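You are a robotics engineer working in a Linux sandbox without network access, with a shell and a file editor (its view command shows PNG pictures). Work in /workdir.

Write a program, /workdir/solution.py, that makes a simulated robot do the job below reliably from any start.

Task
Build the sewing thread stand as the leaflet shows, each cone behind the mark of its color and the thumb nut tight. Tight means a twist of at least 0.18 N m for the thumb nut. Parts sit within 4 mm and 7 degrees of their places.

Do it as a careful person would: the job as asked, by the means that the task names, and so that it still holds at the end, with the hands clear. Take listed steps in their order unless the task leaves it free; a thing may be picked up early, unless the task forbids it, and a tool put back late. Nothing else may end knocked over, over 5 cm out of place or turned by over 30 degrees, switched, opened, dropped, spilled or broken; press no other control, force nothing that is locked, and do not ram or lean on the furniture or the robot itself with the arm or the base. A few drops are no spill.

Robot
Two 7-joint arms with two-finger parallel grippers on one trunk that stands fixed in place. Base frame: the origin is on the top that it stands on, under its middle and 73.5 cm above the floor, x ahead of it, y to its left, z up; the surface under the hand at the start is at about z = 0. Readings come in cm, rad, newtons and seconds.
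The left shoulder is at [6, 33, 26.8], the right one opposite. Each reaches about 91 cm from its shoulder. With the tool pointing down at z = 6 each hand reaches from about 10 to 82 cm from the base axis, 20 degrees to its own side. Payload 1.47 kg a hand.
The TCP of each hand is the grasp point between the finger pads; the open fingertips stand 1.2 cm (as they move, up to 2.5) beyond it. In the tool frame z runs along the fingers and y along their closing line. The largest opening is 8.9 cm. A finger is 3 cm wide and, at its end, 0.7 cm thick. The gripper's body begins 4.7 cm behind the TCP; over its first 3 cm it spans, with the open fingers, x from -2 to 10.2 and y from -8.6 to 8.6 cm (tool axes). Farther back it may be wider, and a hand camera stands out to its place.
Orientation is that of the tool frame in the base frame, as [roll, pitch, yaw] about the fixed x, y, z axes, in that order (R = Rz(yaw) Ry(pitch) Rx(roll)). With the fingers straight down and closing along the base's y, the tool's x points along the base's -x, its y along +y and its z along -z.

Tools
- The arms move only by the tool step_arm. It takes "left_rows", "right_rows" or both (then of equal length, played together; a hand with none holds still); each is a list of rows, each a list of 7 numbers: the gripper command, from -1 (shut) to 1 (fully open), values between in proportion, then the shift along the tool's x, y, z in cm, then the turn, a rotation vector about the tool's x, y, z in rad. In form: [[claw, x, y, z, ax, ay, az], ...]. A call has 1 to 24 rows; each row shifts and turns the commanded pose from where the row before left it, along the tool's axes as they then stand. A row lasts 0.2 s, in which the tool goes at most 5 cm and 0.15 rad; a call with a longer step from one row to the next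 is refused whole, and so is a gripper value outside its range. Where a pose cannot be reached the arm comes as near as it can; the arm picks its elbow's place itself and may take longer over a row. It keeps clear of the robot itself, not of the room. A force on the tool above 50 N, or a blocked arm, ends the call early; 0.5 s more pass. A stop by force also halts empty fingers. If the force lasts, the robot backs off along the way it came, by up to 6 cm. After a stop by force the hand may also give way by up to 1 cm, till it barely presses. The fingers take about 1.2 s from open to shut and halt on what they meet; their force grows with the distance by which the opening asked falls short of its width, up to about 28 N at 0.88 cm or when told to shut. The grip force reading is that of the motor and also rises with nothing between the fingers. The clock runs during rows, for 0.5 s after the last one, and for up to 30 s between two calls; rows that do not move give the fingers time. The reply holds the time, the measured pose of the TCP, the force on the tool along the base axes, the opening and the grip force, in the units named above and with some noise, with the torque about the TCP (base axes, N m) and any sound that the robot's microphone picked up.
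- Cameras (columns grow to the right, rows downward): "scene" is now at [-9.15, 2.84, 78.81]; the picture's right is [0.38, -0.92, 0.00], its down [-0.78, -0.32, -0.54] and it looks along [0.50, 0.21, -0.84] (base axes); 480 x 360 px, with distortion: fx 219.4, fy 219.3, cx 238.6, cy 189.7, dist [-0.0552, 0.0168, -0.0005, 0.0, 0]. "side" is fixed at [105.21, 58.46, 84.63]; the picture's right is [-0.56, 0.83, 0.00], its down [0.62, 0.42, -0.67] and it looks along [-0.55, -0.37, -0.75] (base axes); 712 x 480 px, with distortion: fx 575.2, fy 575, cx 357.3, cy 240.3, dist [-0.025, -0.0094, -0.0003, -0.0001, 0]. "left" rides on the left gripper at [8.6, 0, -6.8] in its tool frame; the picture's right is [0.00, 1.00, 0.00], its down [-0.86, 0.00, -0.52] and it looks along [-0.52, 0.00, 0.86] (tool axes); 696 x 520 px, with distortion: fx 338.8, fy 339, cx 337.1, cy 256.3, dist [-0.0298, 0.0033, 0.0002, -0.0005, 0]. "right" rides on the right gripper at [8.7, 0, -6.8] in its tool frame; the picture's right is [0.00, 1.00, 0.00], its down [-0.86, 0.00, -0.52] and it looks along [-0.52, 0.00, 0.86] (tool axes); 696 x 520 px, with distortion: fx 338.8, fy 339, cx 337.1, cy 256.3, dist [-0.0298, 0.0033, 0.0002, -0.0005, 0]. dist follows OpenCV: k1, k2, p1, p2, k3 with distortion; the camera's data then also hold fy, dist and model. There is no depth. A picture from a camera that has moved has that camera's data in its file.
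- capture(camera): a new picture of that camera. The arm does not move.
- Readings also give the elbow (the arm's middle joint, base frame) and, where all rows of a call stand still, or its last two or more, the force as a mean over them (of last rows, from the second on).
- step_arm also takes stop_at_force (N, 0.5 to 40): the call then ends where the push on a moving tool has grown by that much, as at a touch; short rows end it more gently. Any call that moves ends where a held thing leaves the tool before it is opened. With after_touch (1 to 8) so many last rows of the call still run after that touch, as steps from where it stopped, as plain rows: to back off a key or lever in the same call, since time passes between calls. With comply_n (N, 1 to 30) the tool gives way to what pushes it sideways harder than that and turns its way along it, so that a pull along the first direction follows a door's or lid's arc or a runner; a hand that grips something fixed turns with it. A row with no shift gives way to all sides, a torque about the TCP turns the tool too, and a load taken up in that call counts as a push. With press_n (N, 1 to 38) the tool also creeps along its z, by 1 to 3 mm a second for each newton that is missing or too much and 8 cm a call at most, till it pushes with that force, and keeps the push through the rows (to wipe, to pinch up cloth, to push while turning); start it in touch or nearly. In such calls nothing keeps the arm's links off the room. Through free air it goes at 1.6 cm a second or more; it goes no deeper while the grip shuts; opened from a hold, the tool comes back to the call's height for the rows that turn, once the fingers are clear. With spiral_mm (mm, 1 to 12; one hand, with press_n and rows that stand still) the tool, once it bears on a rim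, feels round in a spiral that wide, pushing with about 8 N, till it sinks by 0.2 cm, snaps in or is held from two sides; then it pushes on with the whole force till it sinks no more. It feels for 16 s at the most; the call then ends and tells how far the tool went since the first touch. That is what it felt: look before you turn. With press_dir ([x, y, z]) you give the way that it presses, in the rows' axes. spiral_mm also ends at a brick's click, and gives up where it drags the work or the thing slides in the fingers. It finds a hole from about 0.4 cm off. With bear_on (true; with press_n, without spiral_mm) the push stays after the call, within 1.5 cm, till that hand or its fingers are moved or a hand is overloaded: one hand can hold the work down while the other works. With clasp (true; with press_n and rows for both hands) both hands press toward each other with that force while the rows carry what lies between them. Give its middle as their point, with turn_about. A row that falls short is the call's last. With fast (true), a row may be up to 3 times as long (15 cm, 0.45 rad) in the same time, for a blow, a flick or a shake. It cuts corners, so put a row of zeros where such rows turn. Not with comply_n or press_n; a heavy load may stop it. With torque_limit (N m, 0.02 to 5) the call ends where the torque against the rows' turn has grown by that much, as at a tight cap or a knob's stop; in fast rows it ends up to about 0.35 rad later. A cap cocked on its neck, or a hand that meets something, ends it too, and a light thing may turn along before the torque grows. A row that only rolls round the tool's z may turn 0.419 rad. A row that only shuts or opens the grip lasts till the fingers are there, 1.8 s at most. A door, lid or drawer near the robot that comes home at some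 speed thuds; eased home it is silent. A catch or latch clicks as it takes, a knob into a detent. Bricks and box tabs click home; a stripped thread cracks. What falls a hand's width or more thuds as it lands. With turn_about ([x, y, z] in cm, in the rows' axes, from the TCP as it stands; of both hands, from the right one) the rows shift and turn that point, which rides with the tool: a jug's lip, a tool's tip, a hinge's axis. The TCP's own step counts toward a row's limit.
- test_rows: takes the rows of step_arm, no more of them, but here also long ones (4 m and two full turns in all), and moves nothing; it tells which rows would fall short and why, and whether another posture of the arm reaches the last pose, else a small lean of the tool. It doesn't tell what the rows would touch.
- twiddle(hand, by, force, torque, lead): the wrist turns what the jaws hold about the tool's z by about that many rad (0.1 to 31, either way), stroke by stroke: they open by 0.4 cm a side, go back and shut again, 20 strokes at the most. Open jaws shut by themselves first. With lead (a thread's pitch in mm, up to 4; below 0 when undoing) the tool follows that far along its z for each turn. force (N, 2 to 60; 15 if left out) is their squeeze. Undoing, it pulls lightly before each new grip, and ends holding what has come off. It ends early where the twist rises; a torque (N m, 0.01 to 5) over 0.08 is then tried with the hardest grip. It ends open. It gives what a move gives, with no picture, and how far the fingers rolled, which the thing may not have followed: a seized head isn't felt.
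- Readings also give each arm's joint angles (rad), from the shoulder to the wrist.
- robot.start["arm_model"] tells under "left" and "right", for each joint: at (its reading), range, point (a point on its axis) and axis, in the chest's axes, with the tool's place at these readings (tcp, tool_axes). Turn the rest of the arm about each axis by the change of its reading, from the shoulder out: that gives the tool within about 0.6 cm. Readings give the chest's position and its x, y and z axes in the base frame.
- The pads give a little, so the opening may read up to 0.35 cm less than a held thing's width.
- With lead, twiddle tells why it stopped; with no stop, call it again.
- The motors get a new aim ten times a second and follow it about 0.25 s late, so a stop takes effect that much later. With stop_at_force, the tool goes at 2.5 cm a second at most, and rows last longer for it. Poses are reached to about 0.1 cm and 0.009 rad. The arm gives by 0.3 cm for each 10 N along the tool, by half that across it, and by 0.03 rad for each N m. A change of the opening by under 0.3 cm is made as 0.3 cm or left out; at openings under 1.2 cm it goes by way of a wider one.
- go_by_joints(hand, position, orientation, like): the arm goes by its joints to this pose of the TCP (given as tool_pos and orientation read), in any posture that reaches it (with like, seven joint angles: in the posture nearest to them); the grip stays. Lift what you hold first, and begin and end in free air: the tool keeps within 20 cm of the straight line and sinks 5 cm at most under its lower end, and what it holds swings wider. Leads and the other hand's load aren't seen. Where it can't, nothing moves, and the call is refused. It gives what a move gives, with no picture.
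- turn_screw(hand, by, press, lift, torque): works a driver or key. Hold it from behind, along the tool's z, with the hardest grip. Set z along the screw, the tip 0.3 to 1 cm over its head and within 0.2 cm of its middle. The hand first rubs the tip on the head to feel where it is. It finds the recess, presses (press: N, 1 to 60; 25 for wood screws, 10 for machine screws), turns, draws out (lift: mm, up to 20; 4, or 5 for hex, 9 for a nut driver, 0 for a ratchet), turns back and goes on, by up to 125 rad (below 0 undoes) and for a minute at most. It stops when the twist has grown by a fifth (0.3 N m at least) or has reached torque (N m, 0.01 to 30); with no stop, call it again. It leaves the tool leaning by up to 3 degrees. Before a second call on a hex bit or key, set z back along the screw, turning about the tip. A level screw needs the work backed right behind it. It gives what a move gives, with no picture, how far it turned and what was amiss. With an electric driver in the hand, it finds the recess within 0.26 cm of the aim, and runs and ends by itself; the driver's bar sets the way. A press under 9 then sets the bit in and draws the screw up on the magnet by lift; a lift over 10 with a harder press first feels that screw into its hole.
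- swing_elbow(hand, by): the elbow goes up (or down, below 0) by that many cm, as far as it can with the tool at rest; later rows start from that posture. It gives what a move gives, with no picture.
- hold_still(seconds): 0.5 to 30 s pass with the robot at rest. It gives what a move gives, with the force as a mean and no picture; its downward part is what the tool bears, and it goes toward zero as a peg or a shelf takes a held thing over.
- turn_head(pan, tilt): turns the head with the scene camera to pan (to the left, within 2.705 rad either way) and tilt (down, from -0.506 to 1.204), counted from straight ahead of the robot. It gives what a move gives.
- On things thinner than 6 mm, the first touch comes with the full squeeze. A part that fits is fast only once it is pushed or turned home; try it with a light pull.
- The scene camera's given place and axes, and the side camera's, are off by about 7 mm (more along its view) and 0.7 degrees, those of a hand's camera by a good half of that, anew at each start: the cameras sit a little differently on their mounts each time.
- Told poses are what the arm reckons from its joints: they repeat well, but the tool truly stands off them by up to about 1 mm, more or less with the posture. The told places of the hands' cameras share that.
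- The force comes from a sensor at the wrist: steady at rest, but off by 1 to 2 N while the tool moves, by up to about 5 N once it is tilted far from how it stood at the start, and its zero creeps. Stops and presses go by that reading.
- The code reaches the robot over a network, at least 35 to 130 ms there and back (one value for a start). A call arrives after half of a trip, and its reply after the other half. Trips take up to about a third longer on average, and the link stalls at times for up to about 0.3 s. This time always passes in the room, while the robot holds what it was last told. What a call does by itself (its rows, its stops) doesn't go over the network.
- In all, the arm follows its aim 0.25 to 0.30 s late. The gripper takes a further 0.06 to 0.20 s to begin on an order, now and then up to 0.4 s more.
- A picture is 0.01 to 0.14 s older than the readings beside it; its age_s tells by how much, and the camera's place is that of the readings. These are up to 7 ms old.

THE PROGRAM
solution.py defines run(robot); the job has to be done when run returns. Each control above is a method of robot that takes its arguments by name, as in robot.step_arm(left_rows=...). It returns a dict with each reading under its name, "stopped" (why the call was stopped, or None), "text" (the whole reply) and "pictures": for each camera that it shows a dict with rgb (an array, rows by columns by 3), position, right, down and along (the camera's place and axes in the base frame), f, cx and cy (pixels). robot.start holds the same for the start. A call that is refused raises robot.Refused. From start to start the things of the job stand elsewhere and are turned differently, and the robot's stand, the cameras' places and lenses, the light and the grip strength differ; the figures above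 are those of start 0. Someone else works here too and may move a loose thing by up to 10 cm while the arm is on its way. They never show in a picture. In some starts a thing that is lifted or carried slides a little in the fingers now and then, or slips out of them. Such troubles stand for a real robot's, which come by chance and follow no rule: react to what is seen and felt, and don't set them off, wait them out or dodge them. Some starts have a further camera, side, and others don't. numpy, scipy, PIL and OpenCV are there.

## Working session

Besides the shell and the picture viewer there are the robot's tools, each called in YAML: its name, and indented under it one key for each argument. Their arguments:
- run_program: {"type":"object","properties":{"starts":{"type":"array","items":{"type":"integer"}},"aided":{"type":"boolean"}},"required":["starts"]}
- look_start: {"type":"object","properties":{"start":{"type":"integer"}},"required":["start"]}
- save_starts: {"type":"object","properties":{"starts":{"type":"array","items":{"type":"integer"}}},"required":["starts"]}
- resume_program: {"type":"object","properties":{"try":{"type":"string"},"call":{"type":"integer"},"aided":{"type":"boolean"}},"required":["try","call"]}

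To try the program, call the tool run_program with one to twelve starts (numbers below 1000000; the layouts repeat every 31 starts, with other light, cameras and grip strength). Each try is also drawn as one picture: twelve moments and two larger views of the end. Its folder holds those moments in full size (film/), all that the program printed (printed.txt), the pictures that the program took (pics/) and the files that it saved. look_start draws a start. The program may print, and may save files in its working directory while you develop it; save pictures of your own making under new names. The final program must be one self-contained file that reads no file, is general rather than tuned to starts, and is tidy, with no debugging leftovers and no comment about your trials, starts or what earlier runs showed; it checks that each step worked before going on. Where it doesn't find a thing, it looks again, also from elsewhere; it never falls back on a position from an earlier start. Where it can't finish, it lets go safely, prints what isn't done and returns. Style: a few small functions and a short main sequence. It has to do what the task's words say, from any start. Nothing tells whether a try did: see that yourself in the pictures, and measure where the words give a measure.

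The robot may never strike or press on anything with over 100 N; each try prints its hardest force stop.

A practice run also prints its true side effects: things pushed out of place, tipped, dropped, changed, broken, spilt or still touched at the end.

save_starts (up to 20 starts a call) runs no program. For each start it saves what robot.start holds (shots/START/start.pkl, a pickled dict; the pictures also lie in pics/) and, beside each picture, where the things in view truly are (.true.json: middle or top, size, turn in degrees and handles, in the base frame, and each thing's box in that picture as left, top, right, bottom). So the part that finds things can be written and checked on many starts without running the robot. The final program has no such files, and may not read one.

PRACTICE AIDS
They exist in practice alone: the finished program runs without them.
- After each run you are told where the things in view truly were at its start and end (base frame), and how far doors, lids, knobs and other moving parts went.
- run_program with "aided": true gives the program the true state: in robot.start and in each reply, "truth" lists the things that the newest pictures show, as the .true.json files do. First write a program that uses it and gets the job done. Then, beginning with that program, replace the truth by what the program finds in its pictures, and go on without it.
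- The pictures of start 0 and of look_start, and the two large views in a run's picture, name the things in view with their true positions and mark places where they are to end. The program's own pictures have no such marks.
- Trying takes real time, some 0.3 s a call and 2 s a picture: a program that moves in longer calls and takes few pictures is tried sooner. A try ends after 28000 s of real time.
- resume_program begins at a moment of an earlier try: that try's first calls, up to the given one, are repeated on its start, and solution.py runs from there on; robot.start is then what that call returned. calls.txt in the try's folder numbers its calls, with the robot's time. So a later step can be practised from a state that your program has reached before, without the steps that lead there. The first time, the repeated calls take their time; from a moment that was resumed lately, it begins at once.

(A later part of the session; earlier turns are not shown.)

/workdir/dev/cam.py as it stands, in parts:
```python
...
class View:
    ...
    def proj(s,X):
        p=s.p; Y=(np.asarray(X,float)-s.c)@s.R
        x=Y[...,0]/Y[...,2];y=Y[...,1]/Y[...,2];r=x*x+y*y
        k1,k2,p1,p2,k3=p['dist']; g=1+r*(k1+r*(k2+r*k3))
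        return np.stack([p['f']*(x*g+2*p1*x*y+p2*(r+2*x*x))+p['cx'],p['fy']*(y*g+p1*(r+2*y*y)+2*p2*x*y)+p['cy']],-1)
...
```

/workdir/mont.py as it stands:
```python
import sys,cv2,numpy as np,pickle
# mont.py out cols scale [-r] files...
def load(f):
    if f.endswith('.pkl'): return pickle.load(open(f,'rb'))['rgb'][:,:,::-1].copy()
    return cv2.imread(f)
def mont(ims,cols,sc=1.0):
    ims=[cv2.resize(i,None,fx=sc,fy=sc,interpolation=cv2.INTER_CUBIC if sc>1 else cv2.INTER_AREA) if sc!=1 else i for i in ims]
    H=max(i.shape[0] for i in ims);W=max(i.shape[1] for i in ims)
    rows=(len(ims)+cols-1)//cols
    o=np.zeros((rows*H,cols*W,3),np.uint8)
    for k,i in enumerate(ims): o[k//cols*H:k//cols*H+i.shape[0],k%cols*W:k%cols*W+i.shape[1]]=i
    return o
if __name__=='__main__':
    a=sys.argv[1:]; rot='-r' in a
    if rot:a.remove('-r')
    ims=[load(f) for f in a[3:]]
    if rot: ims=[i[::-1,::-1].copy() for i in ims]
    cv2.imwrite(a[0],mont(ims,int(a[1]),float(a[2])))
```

View /tmp/a.png

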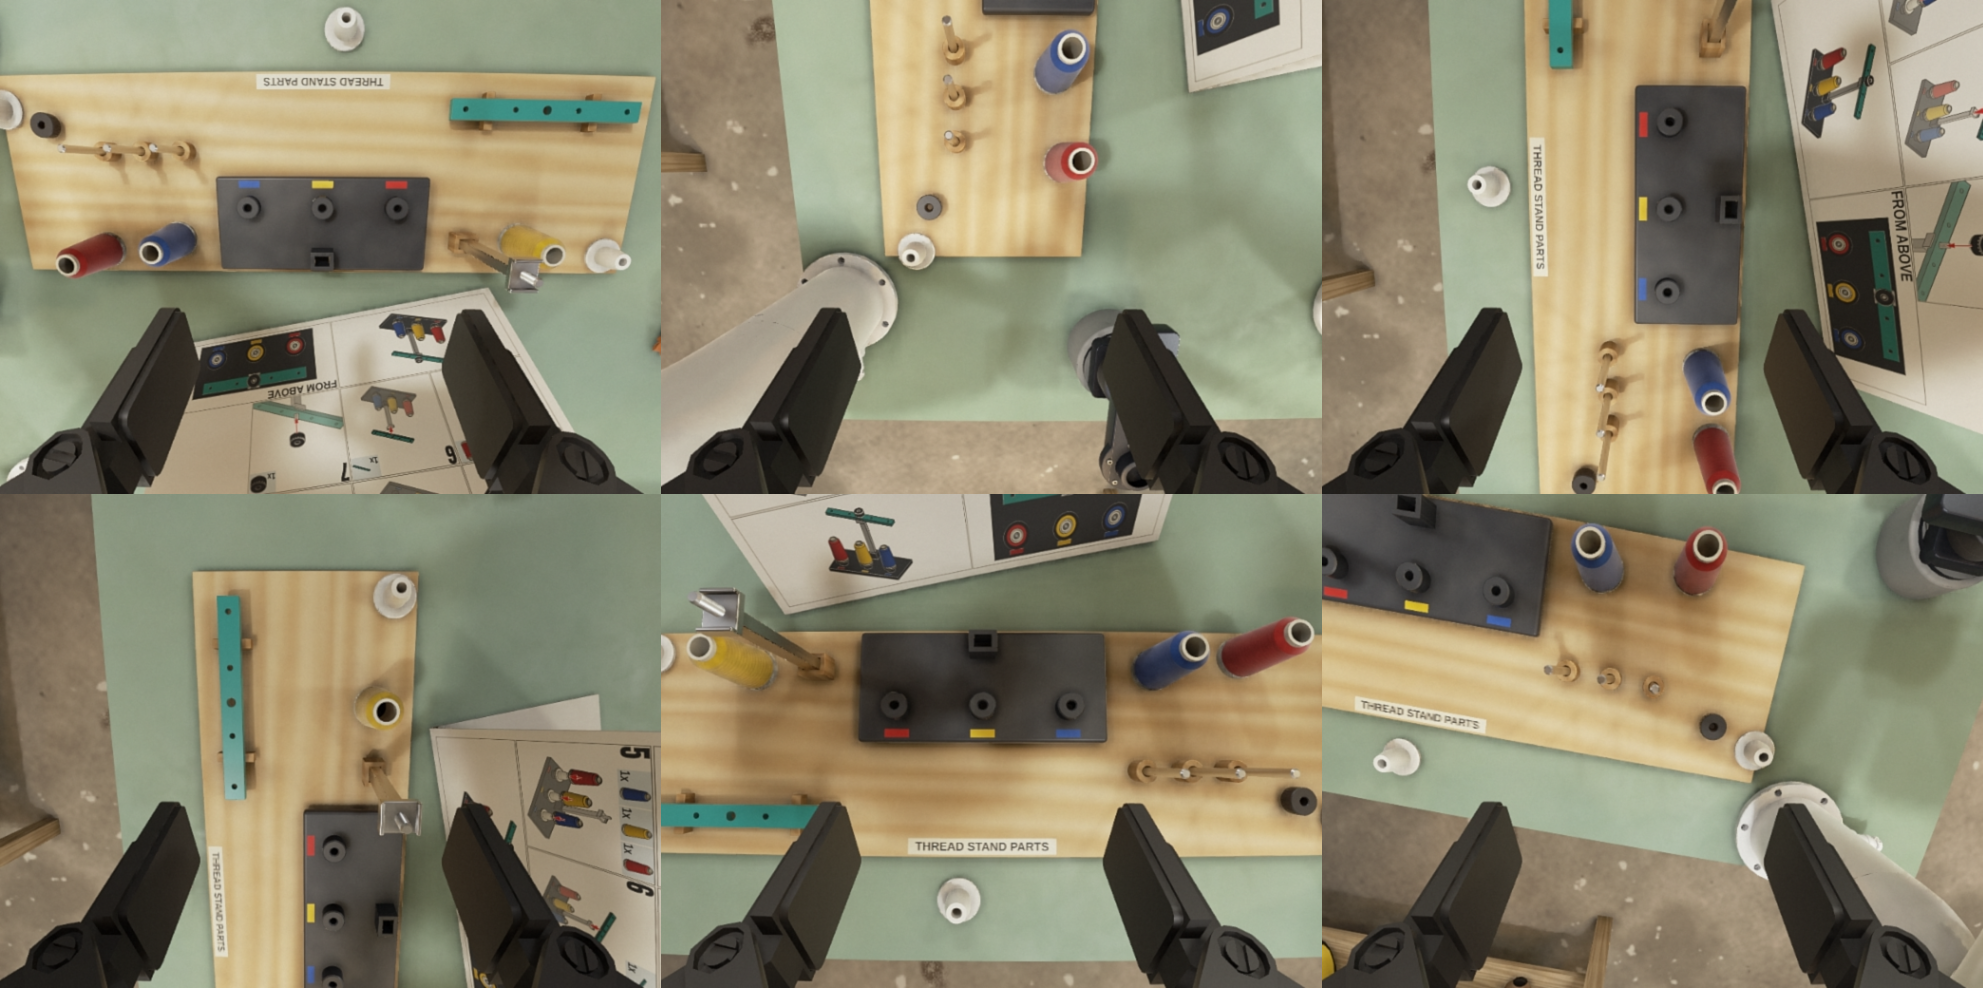

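View /tmp/b.png

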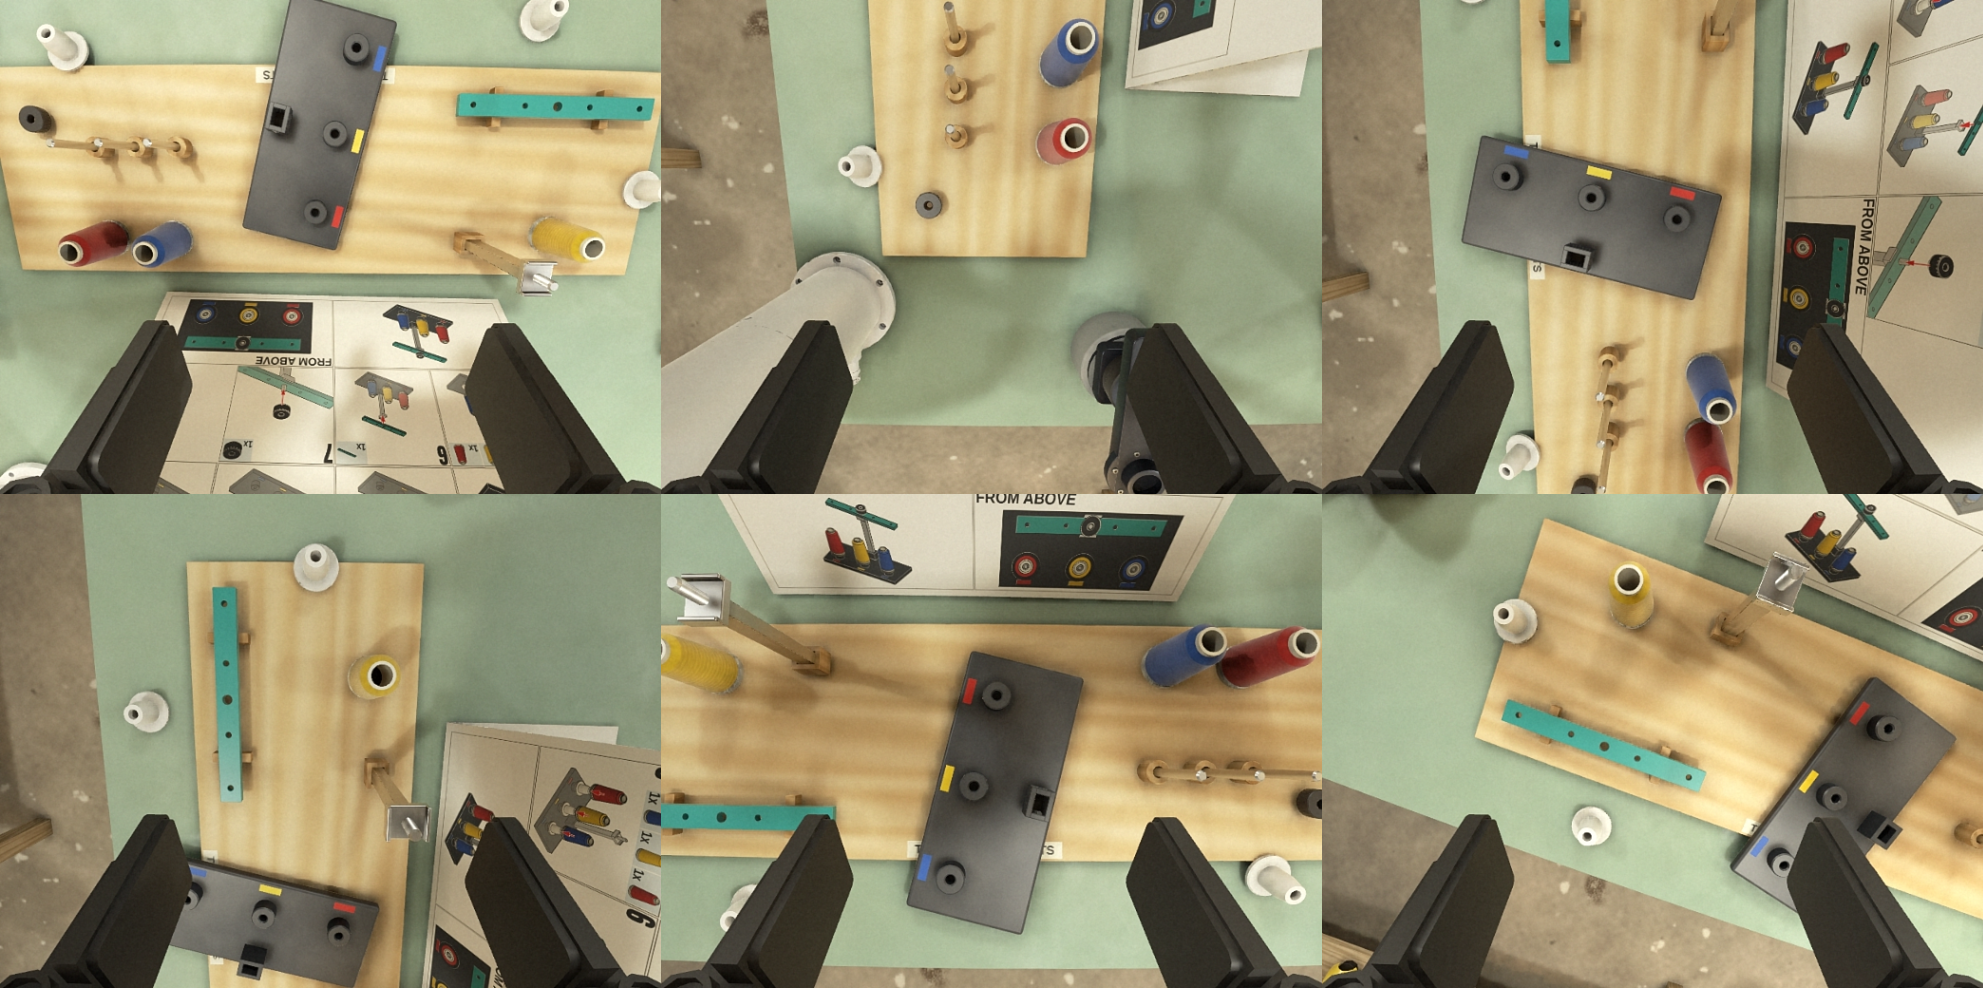

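```bash
cd /workdir; python - <<'E'
import pickle,json
T=pickle.load(open('runs/011_start6/truth.pkl','rb'))
for t in T: print(t)
d=pickle.load(open('shots/0/start.pkl','rb'))
print(d.keys()); print(d['arm_model']['left']); print({k:(v if k!='rgb' else v.shape) for k,v in d['pictures']['left'].items()})
E
tail -30 runs/011_start0/printed.txt; cat runs/011_start0/calls.txt | head -30
```

```text
{'name': 'thread stand foot', 'centre': [48.9, 20.9, 2.6], 'size': [25.0, 11.3, 3.6], 'yaw': 76.0, 'tilt': 1, 'foot_top_z': [0.6, 4.6]}
{'name': 'mast', 'centre': [67.0, 8.5, 8.7], 'size': [2.4, 2.9, 15.5], 'yaw': -180.0, 'tilt': 0, 'foot_top_z': [0.9, 16.4]}
{'name': 'spindle', 'centre': [34.0, 19.0, 4.9], 'size': [0.8, 0.8, 8.0], 'yaw': -180.0, 'tilt': 0, 'foot_top_z': [0.9, 8.9]}
{'name': 'cone holder', 'centre': [87.3, 14.9, 2.5], 'size': [4.4, 4.4, 3.2], 'yaw': -60.0, 'tilt': 0, 'foot_top_z': [0.9, 4.1]}
{'name': 'red mini cone', 'centre': [24.5, 8.5, 4.5], 'size': [4.4, 4.4, 7.1], 'yaw': -180.0, 'tilt': 0, 'foot_top_z': [0.9, 8.0]}
{'name': 'spindle', 'centre': [29.5, 19.0, 4.9], 'size': [0.8, 0.8, 8.0], 'yaw': -180.0, 'tilt': 0, 'foot_top_z': [0.9, 8.9]}
{'name': 'cone holder', 'centre': [73.0, 32.8, 1.6], 'size': [4.4, 4.4, 3.2], 'yaw': 111.0, 'tilt': 0, 'foot_top_z': [0.0, 3.2]}
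{'name': 'yellow mini cone', 'centre': [76.8, 9.4, 4.5], 'size': [4.4, 4.4, 7.1], 'yaw': 162.0, 'tilt': 0, 'foot_top_z': [0.9, 8.0]}
{'name': 'spindle', 'centre': [25.0, 19.0, 4.9], 'size': [0.8, 0.8, 8.0], 'yaw': -180.0, 'tilt': 0, 'foot_top_z': [0.9, 8.9]}
{'name': 'cone holder', 'centre': [22.0, 29.6, 2.1], 'size': [4.4, 4.4, 3.2], 'yaw': -69.0, 'tilt': 15, 'foot_top_z': [-0.2, 4.4]}
{'name': 'blue mini cone', 'centre': [32.2, 8.5, 4.5], 'size': [4.4, 4.4, 7.1], 'yaw': -180.0, 'tilt': 0, 'foot_top_z': [0.9, 8.0]}
{'name': 'guide arm', 'centre': [74.5, 23.5, 2.5], 'size': [21.0, 2.2, 0.8], 'yaw': -180.0, 'tilt': 0, 'foot_top_z': [2.1, 2.9]}
{'name': 'thumb nut', 'centre': [18.0, 22.0, 1.7], 'size': [2.8, 2.8, 1.6], 'yaw': -180.0, 'tilt': 0, 'foot_top_z': [0.9, 2.5]}
{'name': 'thread stand parts board', 'centre': [50.0, 16.0, 1.6], 'size': [76.0, 23.5, 3.1], 'yaw': -180.0, 'tilt': 0, 'foot_top_z': [0.0, 3.1]}
{'name': 'thread stand leaflet', 'centre': [51.1, -8.4, 13.3], 'size': [42.0, 19.3, 26.5], 'yaw': 179.0, 'tilt': 0, 'foot_top_z': [0.0, 26.5]}
dict_keys(['stopped', 'text', 'time_s', 'left_tool_pos', 'left_orientation', 'left_ft_force', 'left_moment', 'left_finger_gap', 'left_gripper_force', 'left_joint angles', 'left_elbow', 'right_tool_pos', 'right_orientation', 'right_ft_force', 'right_moment', 'right_finger_gap', 'right_gripper_force', 'right_joint angles', 'right_elbow', 'chest position', 'chest axes', 'head pan, tilt', 'pictures', 'arm_model'])
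{'at': [-0.94457, -0.4962, 0.60929, 2.2527, 0.28554, 1.31737, 2.67419], 'range': [[-3.05433, 3.05433], [-2.02458, 2.05949], [-3.05433, 3.05433], [-0.05236, 3.15905], [-3.05433, 3.05433], [-1.65806, 3.10669], [-3.05433, 3.05433]], 'point': [[6.0, 33.0, 0.0], [6.0, 33.0, 0.0], [-2.18, 21.7, 25.77], [2.48, 23.01, 27.82], [34.72, 36.84, 26.41], [34.72, 36.84, 26.41], [41.5, 40.27, 16.71]], 'axis': [[0.0, 0.0, -1.0], [-0.8102, 0.5861, 0.0], [0.279, 0.3857, -0.8794], [-0.3694, 0.8884, 0.2724], [-0.864, -0.4363, 0.2512], [-0.4508, 0.8926, -0.0002], [0.0003, 0.0004, 1.0]], 'slides': [False, False, False, False, False, False, False], 'tcp': [41.5, 40.26, 1.73], 'tool_axes': [[-1.0, -0.0003, 0.0003], [-0.0003, 1.0, -0.0004], [-0.0003, -0.0004, -1.0]]}
{'position': array([32.82, 40.18, 35.26]), 'right': array([ 2.0e-04,  1.0e+00, -1.9e-03]), 'down': array([8.555e-01, 8.000e-04, 5.180e-01]), 'along': array([ 0.518 , -0.0017, -0.8555]), 'f': 338.8, 'cx': 337.1, 'cy': 256.3, 'fy': 339.0, 'dist': array([-0.0298,  0.0033,  0.0002, -0.0005,  0.    ]), 'model': 'radial', 'age_s': 0.074, 'rgb': (520, 696, 3)}
go l [50.   10.88 30.91] err [ 0.08 -0.01 -0.01] 0.004 F [0.4, 0.0, 0.5] gap 8.88 t 6.7 q [ 0.59  0.19  0.    1.57 -0.26  1.56  2.19] 
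go l [15.88 16.   28.91] err [-0.02  0.04 -0.  ] 0.004 F [-0.1, 0.1, 0.2] gap 8.88 t 9.0 q [ 1.34 -1.15  0.05  2.71 -0.26  1.52  1.37] 
go l [45.03 15.   26.24] err [ 0.02  0.04 -0.05] 0.009 F [0.1, -0.2, 0.1] gap 8.88 t 10.8 q [ 0.49 -0.41  0.02  2.48 -0.31  0.72  0.71] 
go l [70.53 14.   26.51] err [0.1  0.03 0.  ] 0.005 F [-0.3, 0.3, 0.0] gap 8.88 t 12.7 q [ 0.32  0.41 -0.    1.51 -0.16  0.85  0.4 ] 
go l [50.   21.2  23.52] err [0.   0.03 0.06] 0.006 F [-0.2, -0.3, -0.4] gap 8.88 t 16.1 q [-0.03 -0.06  0.02  2.17  0.69  1.14 -1.91] 
go l [24.99 23.71 26.71] err [ 0.01  0.05 -0.09] 0.005 F [-0.1, -0.3, 0.0] gap 8.88 t 18.1 q [ 0.12 -1.16 -0.03  2.79  0.31  1.42 -1.32] 
go l [70.3  22.67 26.24] err [0.06 0.01 0.01] 0.004 F [0.4, -0.3, -0.1] gap 8.88 t 20.8 q [ 0.04  0.49 -0.01  1.37  0.45  1.16 -1.35] 
go l [50. 20. 24.] err [ 0.02 -0.01 -0.01] 0.004 F [0.0, 0.2, 0.1] gap 8.88 t 24.5 q [ 0.3  -0.04 -0.01  2.06  0.    1.13  0.29] 
(0, 0, 1) [49.99 19.98 22.99] [-1.59  2.   -2.  ] 25.3
(0, 0, 0) [49.97 19.99 22.99] [-1.59  2.   -2.  ] 26.1
(0, 0, 0) [49.97 19.99 22.99] [-1.59  2.   -2.  ] 26.9
(0, 0.05, 0) [50.   19.92 23.  ] [-1.59  2.   -2.  ] 27.7
(0, 0.05, 0) [50.   19.93 23.01] [-1.59  2.   -2.  ] 28.4
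(0, 0.05, 0) [50.   19.93 23.01] [-1.59  2.   -2.  ] 29.2
(0, 0.05, 0) [50.05 19.83 22.98] [-1.59  2.   -2.  ] 30.0
(0, -0.05, 0) [50.05 19.84 22.98] [-1.59  2.   -2.  ] 30.8
(0, -0.05, 0) [49.99 19.93 22.98] [-1.59  2.   -2.  ] 31.6
(0, -0.05, 0) [49.98 19.92 22.97] [-1.59  2.   -2.  ] 32.4
(0, -0.05, 0) [49.96 20.04 22.98] [-1.59  2.   -2.  ] 33.1
(0, 0, 0.5) [49.99 20.   22.51] [-0.41  0.   -2.  ] 33.9
(0.1, 0, 0) [50.1  19.97 22.5 ] [-1.59  2.   -2.  ] 34.7
(-0.1, 0, 0) [49.97 20.02 22.49] [-1.59  2.   -2.  ] 35.5
(-0.1, 0, 0) [49.86 19.98 22.49] [-1.59  2.   -2.  ] 36.2
(0, 0, 0.5) [49.91 19.98 21.99] [-1.59  2.   -2.  ] 37.0
(0, 0, 0.5) [49.92 19.97 21.5 ] [-1.59  2.   -2.  ] 37.8
(0, 0, -0.5) [49.89 19.99 21.99] [-1.59  2.   -2.  ] 38.6
(0, 0, 0) [49.89 19.99 21.98] [-1.59  2.   -2.  ] 39.4
(0, 0.1, 0.5) [49.93 19.89 21.51] [-0.41  2.   -2.  ] 40.1
(0, -0.1, 0.3) [49.89 20.01 21.14] [-1.59  2.   -2.  ] 40.9
(0, 0.1, 0.3) [49.93 19.89 20.93] [-1.59  2.   -2.  ] 41.7
1 1.2 s step_arm
2 4.2 s step_arm
3 6.7 s go_by_joints
4 6.7 s capture
5 9.0 s go_by_joints
6 9.0 s capture
7 10.8 s go_by_joints
8 10.8 s capture
9 12.7 s go_by_joints
10 12.7 s capture
11 16.1 s go_by_joints
12 16.1 s capture
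13 18.1 s go_by_joints
14 18.2 s capture
15 20.8 s go_by_joints
16 20.8 s capture
17 20.9 s capture
18 20.9 s capture
19 21.9 s hold_still
20 24.5 s go_by_joints
21 25.3 s step_arm
22 26.1 s step_arm
23 26.9 s step_arm
24 27.7 s step_arm
25 28.4 s step_arm
26 29.2 s step_arm
27 30.0 s step_arm
28 30.8 s step_arm
29 31.6 s step_arm
30 32.4 s step_arm
```

```bash
cd /workdir; ls runs/007_start0 runs/004_start0 runs/008_start7 runs/009_start7 runs/010_start7 | tr '\n' ' '; cat dev/e6.py; cat dev/e7.py
```

```text
runs/004_start0: calls.txt cone_side.pkl cone_top.pkl film film.png foot_45.pkl foot_top.pkl grip0.pkl grip1.pkl grip2.pkl grip3.pkl guide_side.pkl guide_top.pkl holder_side.pkl holder_top.pkl mast_head.pkl mast_head2.pkl mast_side.pkl mast_top.pkl nut_side.pkl nut_top.pkl pics printed.txt sock_top.pkl solution.py spin_side.pkl  runs/007_start0: calls.txt film film.png g0.pkl g1.pkl g2.pkl g3.pkl g4.pkl g5.pkl pics printed.txt solution.py  runs/008_start7: calls.txt film film.png m0.pkl m1.pkl m2.pkl m3.pkl m4.pkl m5.pkl m6.pkl pics printed.txt s00.pkl s01.pkl s02.pkl s03.pkl s10.pkl s11.pkl s12.pkl s13.pkl s20.pkl s21.pkl s22.pkl s23.pkl solution.py  runs/009_start7: c00.pkl c01.pkl c02.pkl c03.pkl c04.pkl c10.pkl c11.pkl c12.pkl c13.pkl c14.pkl c20.pkl c21.pkl c22.pkl c23.pkl c24.pkl calls.txt film film.png g0.pkl g1.pkl g2.pkl g3.pkl g4.pkl h00.pkl h01.pkl h02.pkl h03.pkl h04.pkl h10.pkl h11.pkl h12.pkl h13.pkl h14.pkl h20.pkl h21.pkl h22.pkl h23.pkl h24.pkl n0.pkl pics printed.txt s0.pkl s1.pkl solution.py  runs/010_start7: calls.txt film film.png g5.pkl g6.pkl g7.pkl n0.pkl n1.pkl n2.pkl n3.pkl n4.pkl n5.pkl n6.pkl pics printed.txt solution.py t0.pkl t1.pkl t2.pkl t3.pkl def run(robot):
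    b=Bot(robot); L='left'; b.claw[L]=claw(2.6)
    def grip(g): b.step(L,[[claw(g),0,0,0,0,0,0]]); print('grip',b.st['left_finger_gap'],b.st['left_gripper_force'],b.st['left_ft_force'])
    def down(d,f,**k):
        p,R=b.pose(L); b.step(L,b.rows(L,p-d*UP,R,v=.5),stop_at_force=f,**k); print('down',extra(b.st))
    def see(name,what,near=None):
        b.snap(L,name); b.st=robot.hold_still(seconds=.5); t=tr(b.st,what,near); print('   TRUTH',t and (t['centre'],t['yaw'],t['tilt'],t['foot_top_z']))
    R=hand_axes(90,10); g=np.array([25,19,7.5])-1.0*R[:,2]
    b.go(L,[30,25,28],hand_axes(0,0))
    b.go(L,g+[0,0,12],R); b.move(L,g,R); see('s0','spindle',g); grip(0)
    b.move(L,g+[0,0,12],R); t=np.array([41.5,12.67,7.5+2.6])-1.0*R[:,2]
    b.go(L,t+[0,0,8],R); b.move(L,t+[0,0,.5],R); see('s1','spindle',t); down(4,4); grip(4.5); b.move(L,t+[0,0,15],R)
    for i,(c,bx,ln,hd,hd2) in enumerate([([72.1,31.8,0],50,45,0,-90),([41.4,24.8,.9],41.5,30,-30,-45),([35.3,32.4,0],58.5,15,0,0)]):
        R=hand_axes(hd,ln); corner=np.array([-1.5,0,2.45])*[min(1,ln/45),1,1]; dz=1.5*np.sin(np.radians(ln))*(1-min(1,ln/45))
        g=np.array(c)+[0,0,.5+dz]-R@corner
        b.go(L,g+[0,0,22],R); b.move(L,g+[0,0,6],R); see('h%d0'%i,'holder',g); b.move(L,g,R); grip(0); see('h%d1'%i,'holder',g)
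        b.move(L,g+[0,0,22],R); R=hand_axes(hd2,ln); t=np.array([bx,12.67,10.3+.5+dz])-R@corner
        b.go(L,t+[0,0,12],R); b.move(L,t+[0,0,.6],R); see('h%d2'%i,'holder',t); down(8.5,4); see('h%d3'%i,'holder',t); grip(4.5); see('h%d4'%i,'holder',t)
        b.move(L,t+[0,0,12],R)
    grip(6.5)
    for i,(c,bx,ln,hd,hd2) in enumerate([([74,8.5,.9],50,30,-20,-90),([32.2,8.5,.9],41.5,15,-45,-45),([24.5,8.5,.9],58.5,0,-45,0)]):
        R=hand_axes(hd,ln); corner=np.array([0,0,1.5])
        g=np.array(c)+[0,0,4.5]-R@corner
        b.go(L,g+[0,0,20],R); b.move(L,g+[0,0,6],R); see('c%d0'%i,'mini',g); b.move(L,g,R); grip(0); see('c%d1'%i,'mini',g)
        b.move(L,g+[0,0,22],R); R=hand_axes(hd2,ln); t=np.array([bx,12.67,10.3+4.5])-R@corner
        b.go(L,t+[0,0,12],R); b.move(L,t+[0,0,.6],R); see('c%d2'%i,'mini',t); down(8.5,4); see('c%d3'%i,'mini',t); grip(6); see('c%d4'%i,'mini',t)
        b.move(L,t+[0,0,12],R)
    grip(4)
    R=hand_axes(0,10); corner=np.array([0,0,2.45])
    g=np.array([74.5-3.3,23.5,1.7])-R@corner
    b.go(L,g+[0,0,20],R); b.move(L,g+[0,0,6],R); see('g0','guide'); b.move(L,g,R); grip(0); see('g1','guide')
    b.move(L,g+[0,0,22],R); t=np.array([50-3.3,6.67,17.8-.4])-R@corner
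    b.go(L,t+[0,0,6],R); b.move(L,t+[0,0,.6],R); see('g2','guide'); down(4,4); see('g3','guide'); grip(4); see('g4','guide')
    b.move(L,t+[0,0,8],R)
    grip(4.5)
    R=hand_axes(-43,-10); g=np.array([18,22,.9+.3+2.45])
    b.go(L,[30,20,28],R);b.go(L,g+[4,-4,15],R); b.move(L,g+[0,0,6],R); see('n0','nut'); b.move(L,g,hand_axes(-43,0))
def run(robot):
    b=Bot(robot); L='left'; b.claw[L]=-1.
    def grip(g): b.step(L,[[claw(g),0,0,0,0,0,0]]); print('grip',b.st['left_finger_gap'],b.st['left_gripper_force'],b.st['left_ft_force'])
    def down(d,f,**k):
        p,R=b.pose(L); b.step(L,b.rows(L,p-d*UP,R,v=.15),stop_at_force=f,**k); print('down',extra(b.st)[:150])
    def see(name,what,near=None):
        b.snap(L,name); b.st=robot.hold_still(seconds=.5); t=tr(b.st,what,near); print('   TRUTH',t and (t['centre'],t['yaw'],t['tilt'],t['foot_top_z']))
    p,R=b.pose(L)
    for dy in (0.08,):
        b.move(L,p+[0,0,.25],R); b.move(L,p+[0,dy,.25],R); see('g5','guide'); down(1.5,3); see('g6','guide')
    grip(4); see('g7','guide'); b.move(L,p+[0,0,10],R)
    grip(4.5)
    R=hand_axes(-43,-12); g=np.array([18,22,.9+.3+.3])-R@[0,0,2.45]
    b.go(L,[30,20,28],R);b.go(L,g+[4,-4,15],R); b.move(L,g+[1,-1,6],R); see('n0','nut'); b.move(L,g,R); grip(0); see('n1','nut')
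    b.move(L,g+[2,-2,10],R); t=g+[24,2,0]; b.go(L,t+[0,0,12],R); b.move(L,t+[0,0,1],R); down(2,3); grip(4.5); see('n2','nut')
    c=np.array(tr(b.st,'nut')['centre']); b.move(L,t+[0,0,5],R); R=hand_axes(0,0); g=c+[0,0,-.8+.3+2.45]
    b.move(L,g+[0,0,4],R); see('n3','nut'); b.move(L,g,R); grip(0); see('n4','nut')
    b.move(L,g+[0,0,24],R); t=np.array([50.03,6.68,17.8+.3+2.45]); b.go(L,t+[0,0,5],R); b.move(L,t+[0,0,.6],R); see('n5','nut')
    down(2,3); see('n6','nut'); print(b.st['text'])
    for i in range(4):
        b.st=robot.twiddle(hand=L,by=31,lead=1.25,torque=.25); print(extra(b.st)); b.claw[L]=claw(b.st['left_finger_gap'])
        see('t%d'%i,'nut'); print([(t['name'],t['centre'],t['yaw'],t['tilt']) for t in b.st['truth'] if any(k in t['name'] for k in('foot','mast','guide'))])
```

```bash
cd /workdir; python mont.py /tmp/a.png 3 0.9 $(ls runs/007_start0/*.pkl | head -6)
```

```text
(no output)
```

View /tmp/a.png

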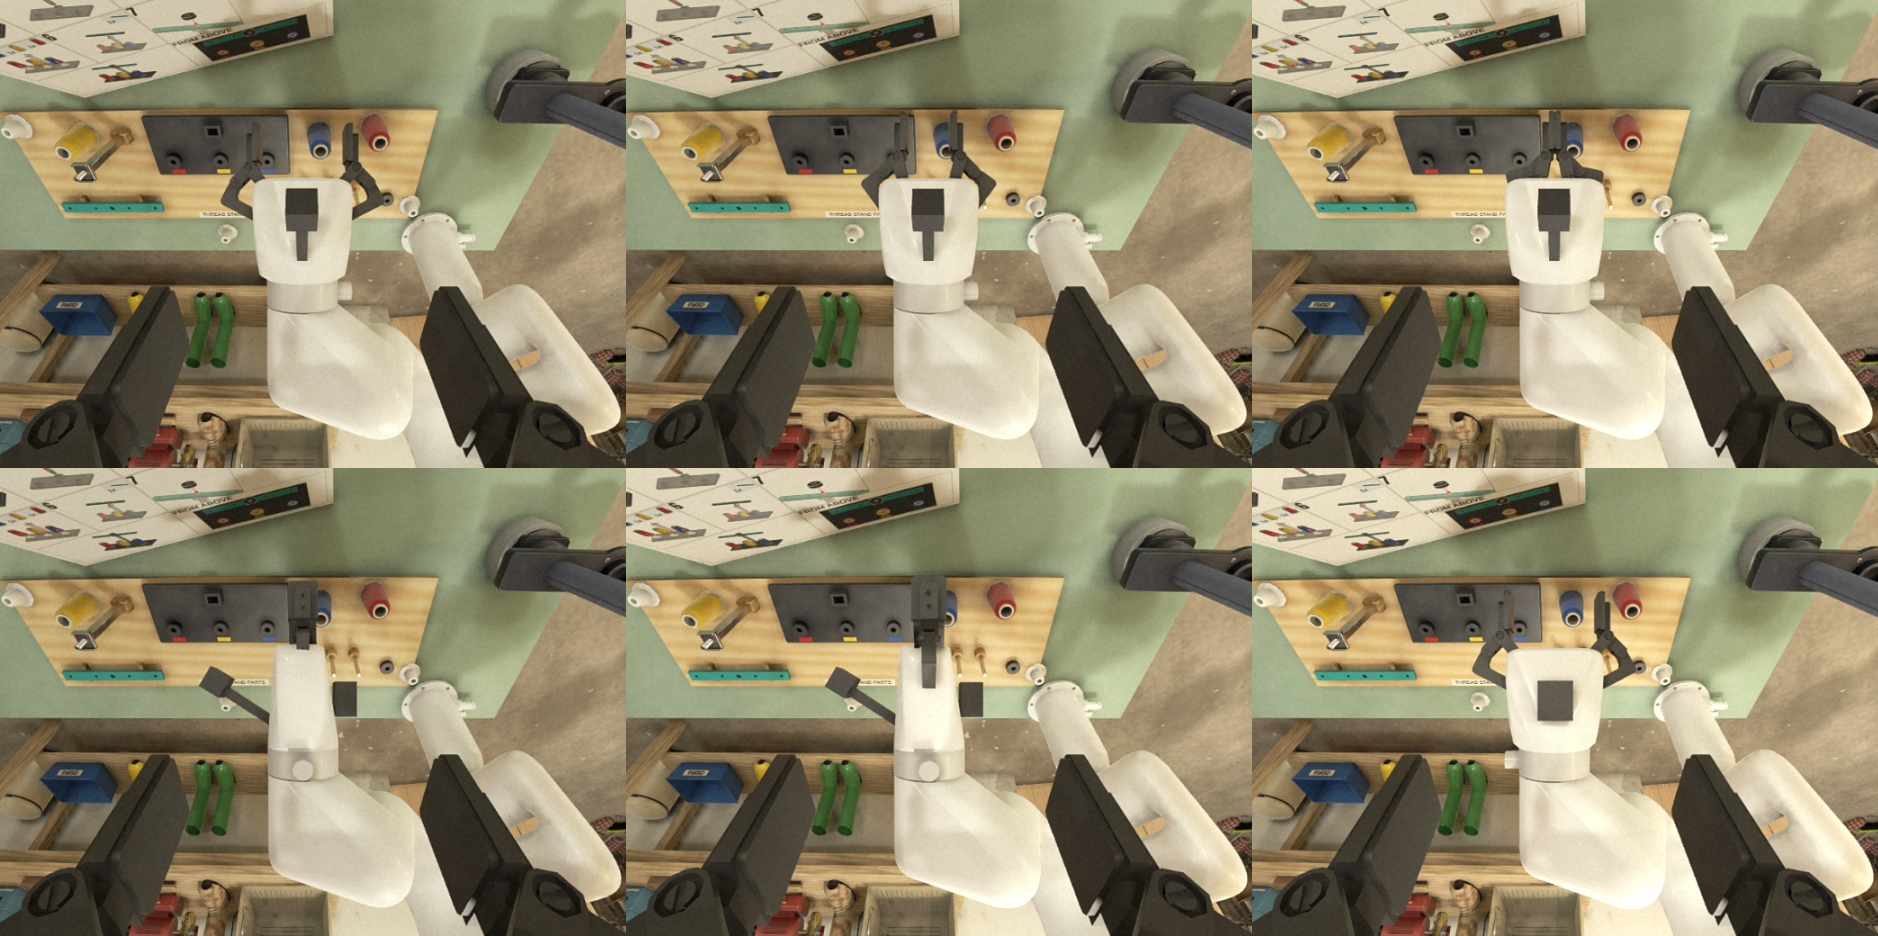

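```bash
cd /workdir; python mont.py /tmp/a.png 4 0.72 runs/008_start7/{m0,m3,s00,s02}.pkl runs/009_start7/{h02,h12,h22,c12,g0,g2}.pkl runs/010_start7/{n3,n5}.pkl
```

```text
(no output)
```

View /tmp/a.png

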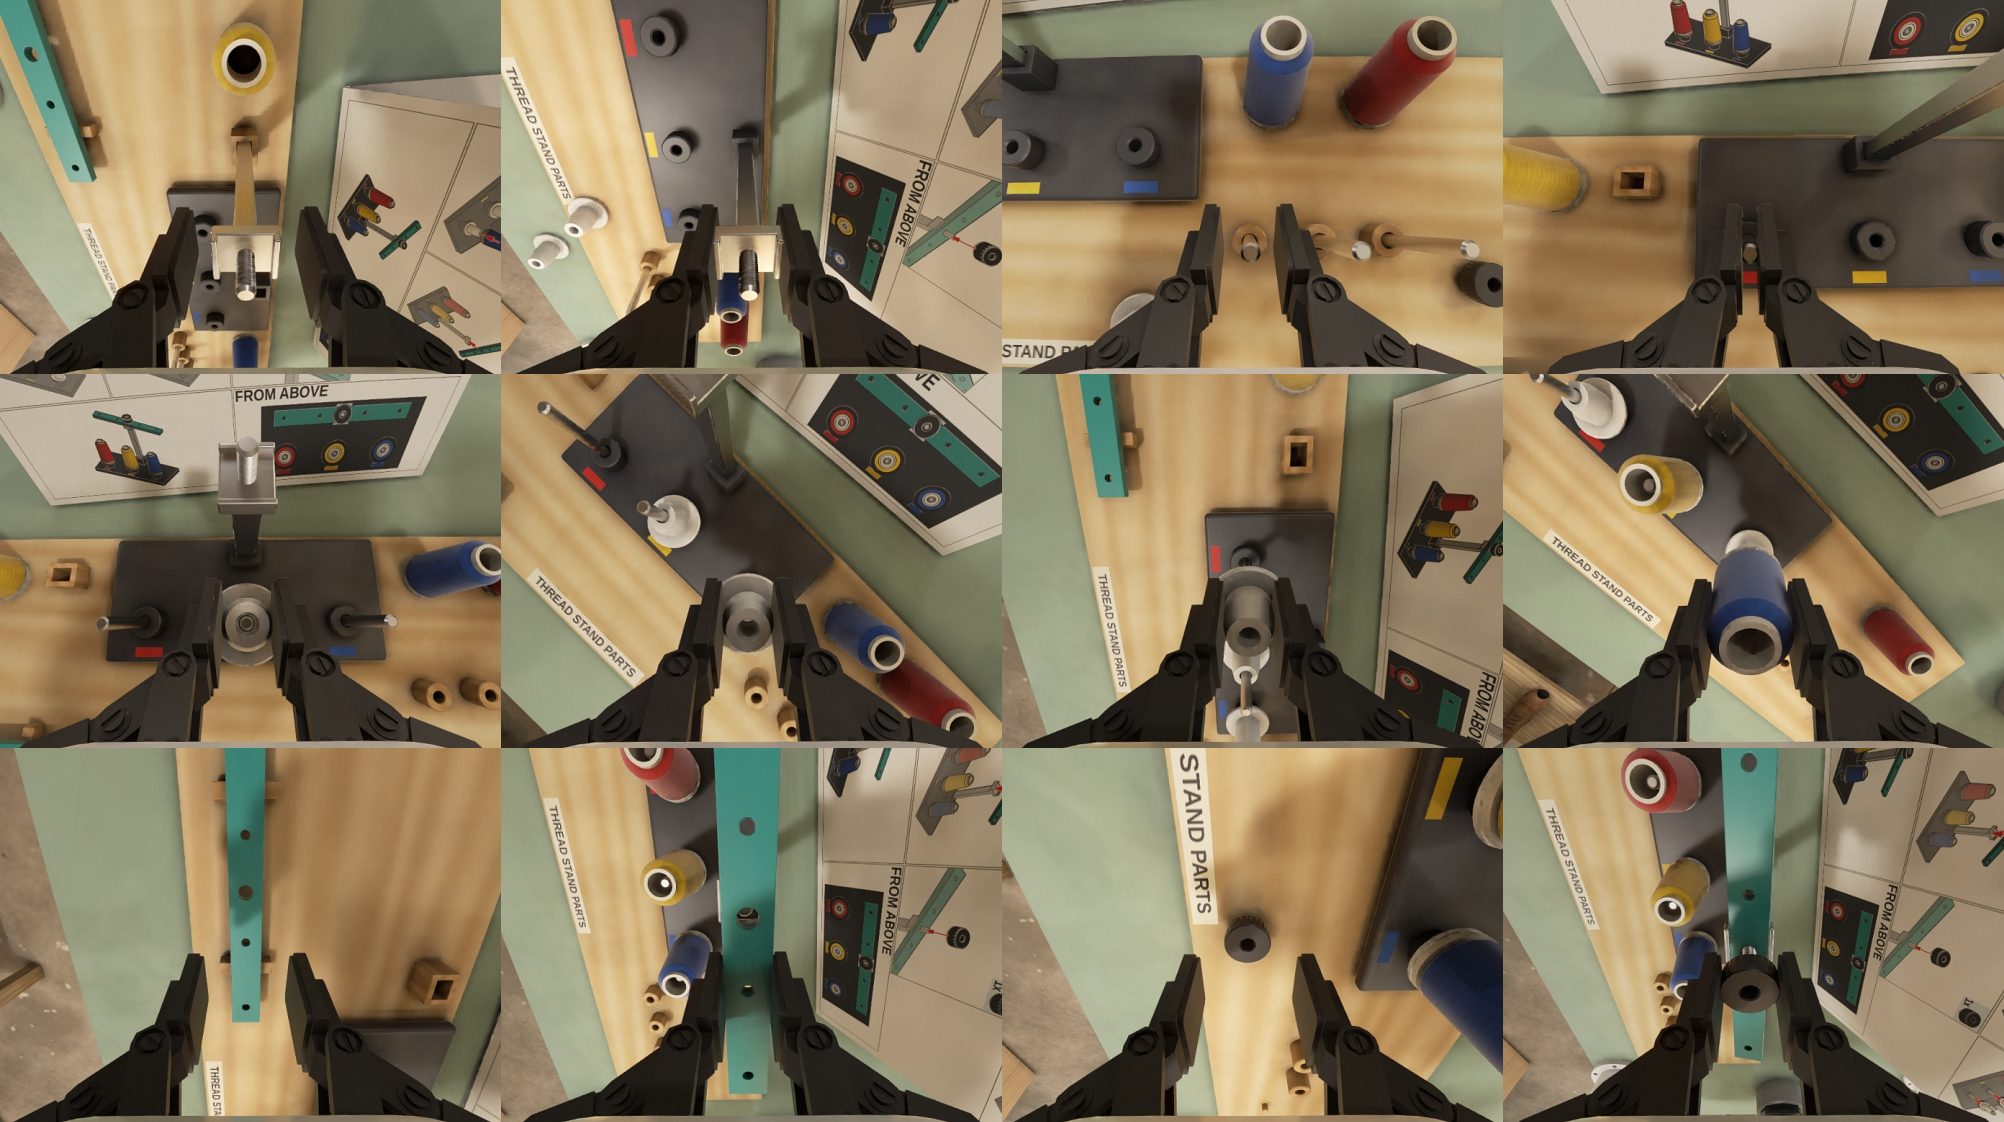

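```bash
cd /workdir; cat > dev/col.py <<'E'
import sys,glob,pickle;sys.path[:0]=['dev','.']
from cam import *
np.set_printoptions(precision=2,suppress=True,linewidth=220)
def hsv(c): return cv2.cvtColor(np.array(c,np.float32).reshape(-1,1,3)/255,cv2.COLOR_RGB2HSV).reshape(-1,3)
for d in sorted(glob.glob('runs/011_*')):
    T=pickle.load(open(d+'/truth.pkl','rb')); V=[View(d+'/v%d.pkl'%i) for i in range(7)]
    S={}
    def add(n,P):
        for v in V:
            uv=v.proj(P); ok=(uv[:,0]>5)&(uv[:,0]<690)&(uv[:,1]>5)&(uv[:,1]<320)
            if ok.all():
                c=v.rgb[uv[:,1].astype(int),uv[:,0].astype(int)]; S.setdefault(n,[]).append(np.median(hsv(c),0) if 'red' not in n else np.median((hsv(c)+[180,0,0])%[360,9,9],0)-[180,0,0])
    a=np.arange(12)*.52;ring=np.c_[np.cos(a),np.sin(a),0*a]
    for t in T:
        c=np.array(t['centre']);n=t['name']
        if 'mini' in n: add(n[:3],c+ring*1.5-[0,0,.5])
        if 'holder' in n: add('hol',c+ring*1.3-[0,0,.6])
        if 'nut' in n: add('nut',c+ring*.8+[0,0,.3])
        if 'guide' in n: add('gui',c+ring*[5,.3,0])
        if 'foot' in n: add('foot',c+ring*3)
        if 'board' in n:
            for x in(-22,0,22): add('wood',c*[1,1,0]+ring*[8,1,0]+[x,5 if x==0 else -1 if x>0 else 8,.9]); add('tab',c*[1,1,0]+ring*[8,1,0]+[x,17,0])
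    print(d[9:],' '.join('%s h%d..%d s%.2f..%.2f v%.2f..%.2f|'%(n,*np.c_[np.min(S[n],0),np.max(S[n],0)].ravel()) if n in S else '' for n in ['red','yel','blu','gui','hol','nut','foot','wood','tab']).replace('0.','.'))
E
python dev/col.py
python mont.py /tmp/a.png 6 0.45 $(for s in 1 3 4 11 15 22 24 26 28 30 0 6; do echo runs/011_start$s/v0.pkl runs/011_start$s/v3.pkl; done)
```

```text
start0 red h4..11 s.42...64 v.43...61| yel h37..41 s.49...67 v.54...69| blu h228..248 s.12...30 v.29...51| gui h168..172 s.42...58 v.55...56| hol h37..48 s.06...20 v.64...83| nut h29..32 s.1...18 v.28...51| foot h9..34 s.03...23 v.19...27| wood h34..42 s.3...47 v.62...87| tab h87..92 s.12...16 v.62...75|
start1 red h7..14 s.42...70 v.58...90| yel h39..52 s.5...67 v.68..1.00| blu h15..227 s.16...32 v.34...67| gui h16..165 s.35...52 v.72...85| hol h36..59 s.03...26 v.67..1.00| nut h29..34 s.16...37 v.36...65| foot h31..34 s.08...22 v.25...47| wood h34..59 s.13...48 v.71..1.00| tab h76..80 s.16...18 v.85...95|
start11 red h5..15 s.37...65 v.36...63| yel h42..47 s.48...54 v.57...73| blu h221..225 s.14...23 v.29...52| gui h169..171 s.44...59 v.5...58| hol h42..66 s.08...21 v.59...83| nut h36..46 s.07...19 v.27...51| foot h49..74 s.03...05 v.27...38| wood h38..46 s.29...42 v.44...86| tab h95..102 s.12...16 v.6...76|
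start15 red h7..14 s.41...61 v.42...61| yel h4..45 s.41...70 v.52...66| blu h222..224 s.18...25 v.36...44| gui h171..173 s.5...57 v.53...57| hol h44..102 s.04...20 v.56...84| nut h37..59 s.03...13 v.32...41| foot h12..179 s.02...04 v.28...31| wood h38..56 s.1...38 v.27...83| tab h109..117 s.11...15 v.58...71|
start22 red h6..14 s.48...71 v.48...75| yel h37..41 s.5...69 v.68...89| blu h23..246 s.1...27 v.31...60| gui h161..168 s.34...56 v.67...73| hol h38..59 s.07...22 v.68..1.00| nut h3..33 s.15...23 v.35...61| foot h31..34 s.09...26 v.23...37| wood h33..48 s.3...50 v.75..1.00| tab h72..77 s.16...19 v.75...90|
start24 red h5..14 s.41...67 v.35...60| yel h34..41 s.46...72 v.48...66| blu h229..255 s.14...28 v.25...42| gui h169..171 s.37...57 v.47...51| hol h32..37 s.1...26 v.51...80| nut h22..29 s.11...30 v.27...42| foot h5..29 s.06...24 v.15...26| wood h32..39 s.34...48 v.56...82| tab h78..83 s.15...16 v.55...63|
start26 red h5..22 s.39...62 v.42...57| yel h42..46 s.46...67 v.55...73| blu h222..228 s.13...38 v.34...44| gui h173..174 s.44...54 v.55...65| hol h52..98 s.03...14 v.54...83| nut h37..41 s.23...28 v.26...34| foot h39..179 s.02...13 v.2...27| wood h4..50 s.23...38 v.71...83| tab h112..120 s.11...13 v.64...71|
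start28 red h5..17 s.5...66 v.44...66| yel h37..43 s.54...74 v.61...75| blu h132..234 s.13...40 v.32...47| gui h167..169 s.37...55 v.53...56| hol h35..39 s.14...26 v.56...78| nut h29..33 s.21...35 v.25...36| foot h24..29 s.07...10 v.29...35| wood h25..39 s.09...45 v.32...89| tab h78..84 s.15...17 v.5...75|
start3 red h5..11 s.42...67 v.36...67| yel h36..40 s.51...68 v.52...70| blu h23..247 s.12...31 v.27...51| gui h169..171 s.41...57 v.45...53| hol h31..35 s.11...22 v.53...82| nut h22..24 s.1...14 v.34...56| foot h12..27 s.05...22 v.18...28| wood h32..38 s.37...45 v.63...91| tab h79..84 s.14...15 v.57...75|
start30 red h6..16 s.53...66 v.46...79| yel h39..41 s.51...69 v.62...85| blu h13..236 s.15...25 v.33...55| gui h162..167 s.38...56 v.57...66| hol h37..42 s.14...22 v.61...90| nut h3..35 s.15...24 v.35...58| foot h32..38 s.1...25 v.2...34| wood h34..42 s.36...50 v.71..1.00| tab h74..79 s.16...20 v.67...84|
start4 red h7..15 s.42...69 v.36...65| yel h39..43 s.44...71 v.54...74| blu h223..244 s.08...32 v.28...45| gui h164..169 s.39...58 v.54...58| hol h38..52 s.08...24 v.53...81| nut h33..37 s.12...34 v.28...36| foot h35..42 s.06...24 v.17...28| wood h35..43 s.33...48 v.6...82| tab h86..91 s.15...19 v.62...71|
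start6 red h7..15 s.45...71 v.41...65| yel h39..42 s.47...69 v.67...79| blu h129..240 s.09...28 v.35...44| gui h163..168 s.39...56 v.61...70| hol h4..52 s.12...23 v.72...89| nut h35..43 s.12...38 v.28...50| foot h42..50 s.06...11 v.33...46| wood h35..43 s.16...45 v.44...94| tab h66..85 s.13...18 v.55...82|
```

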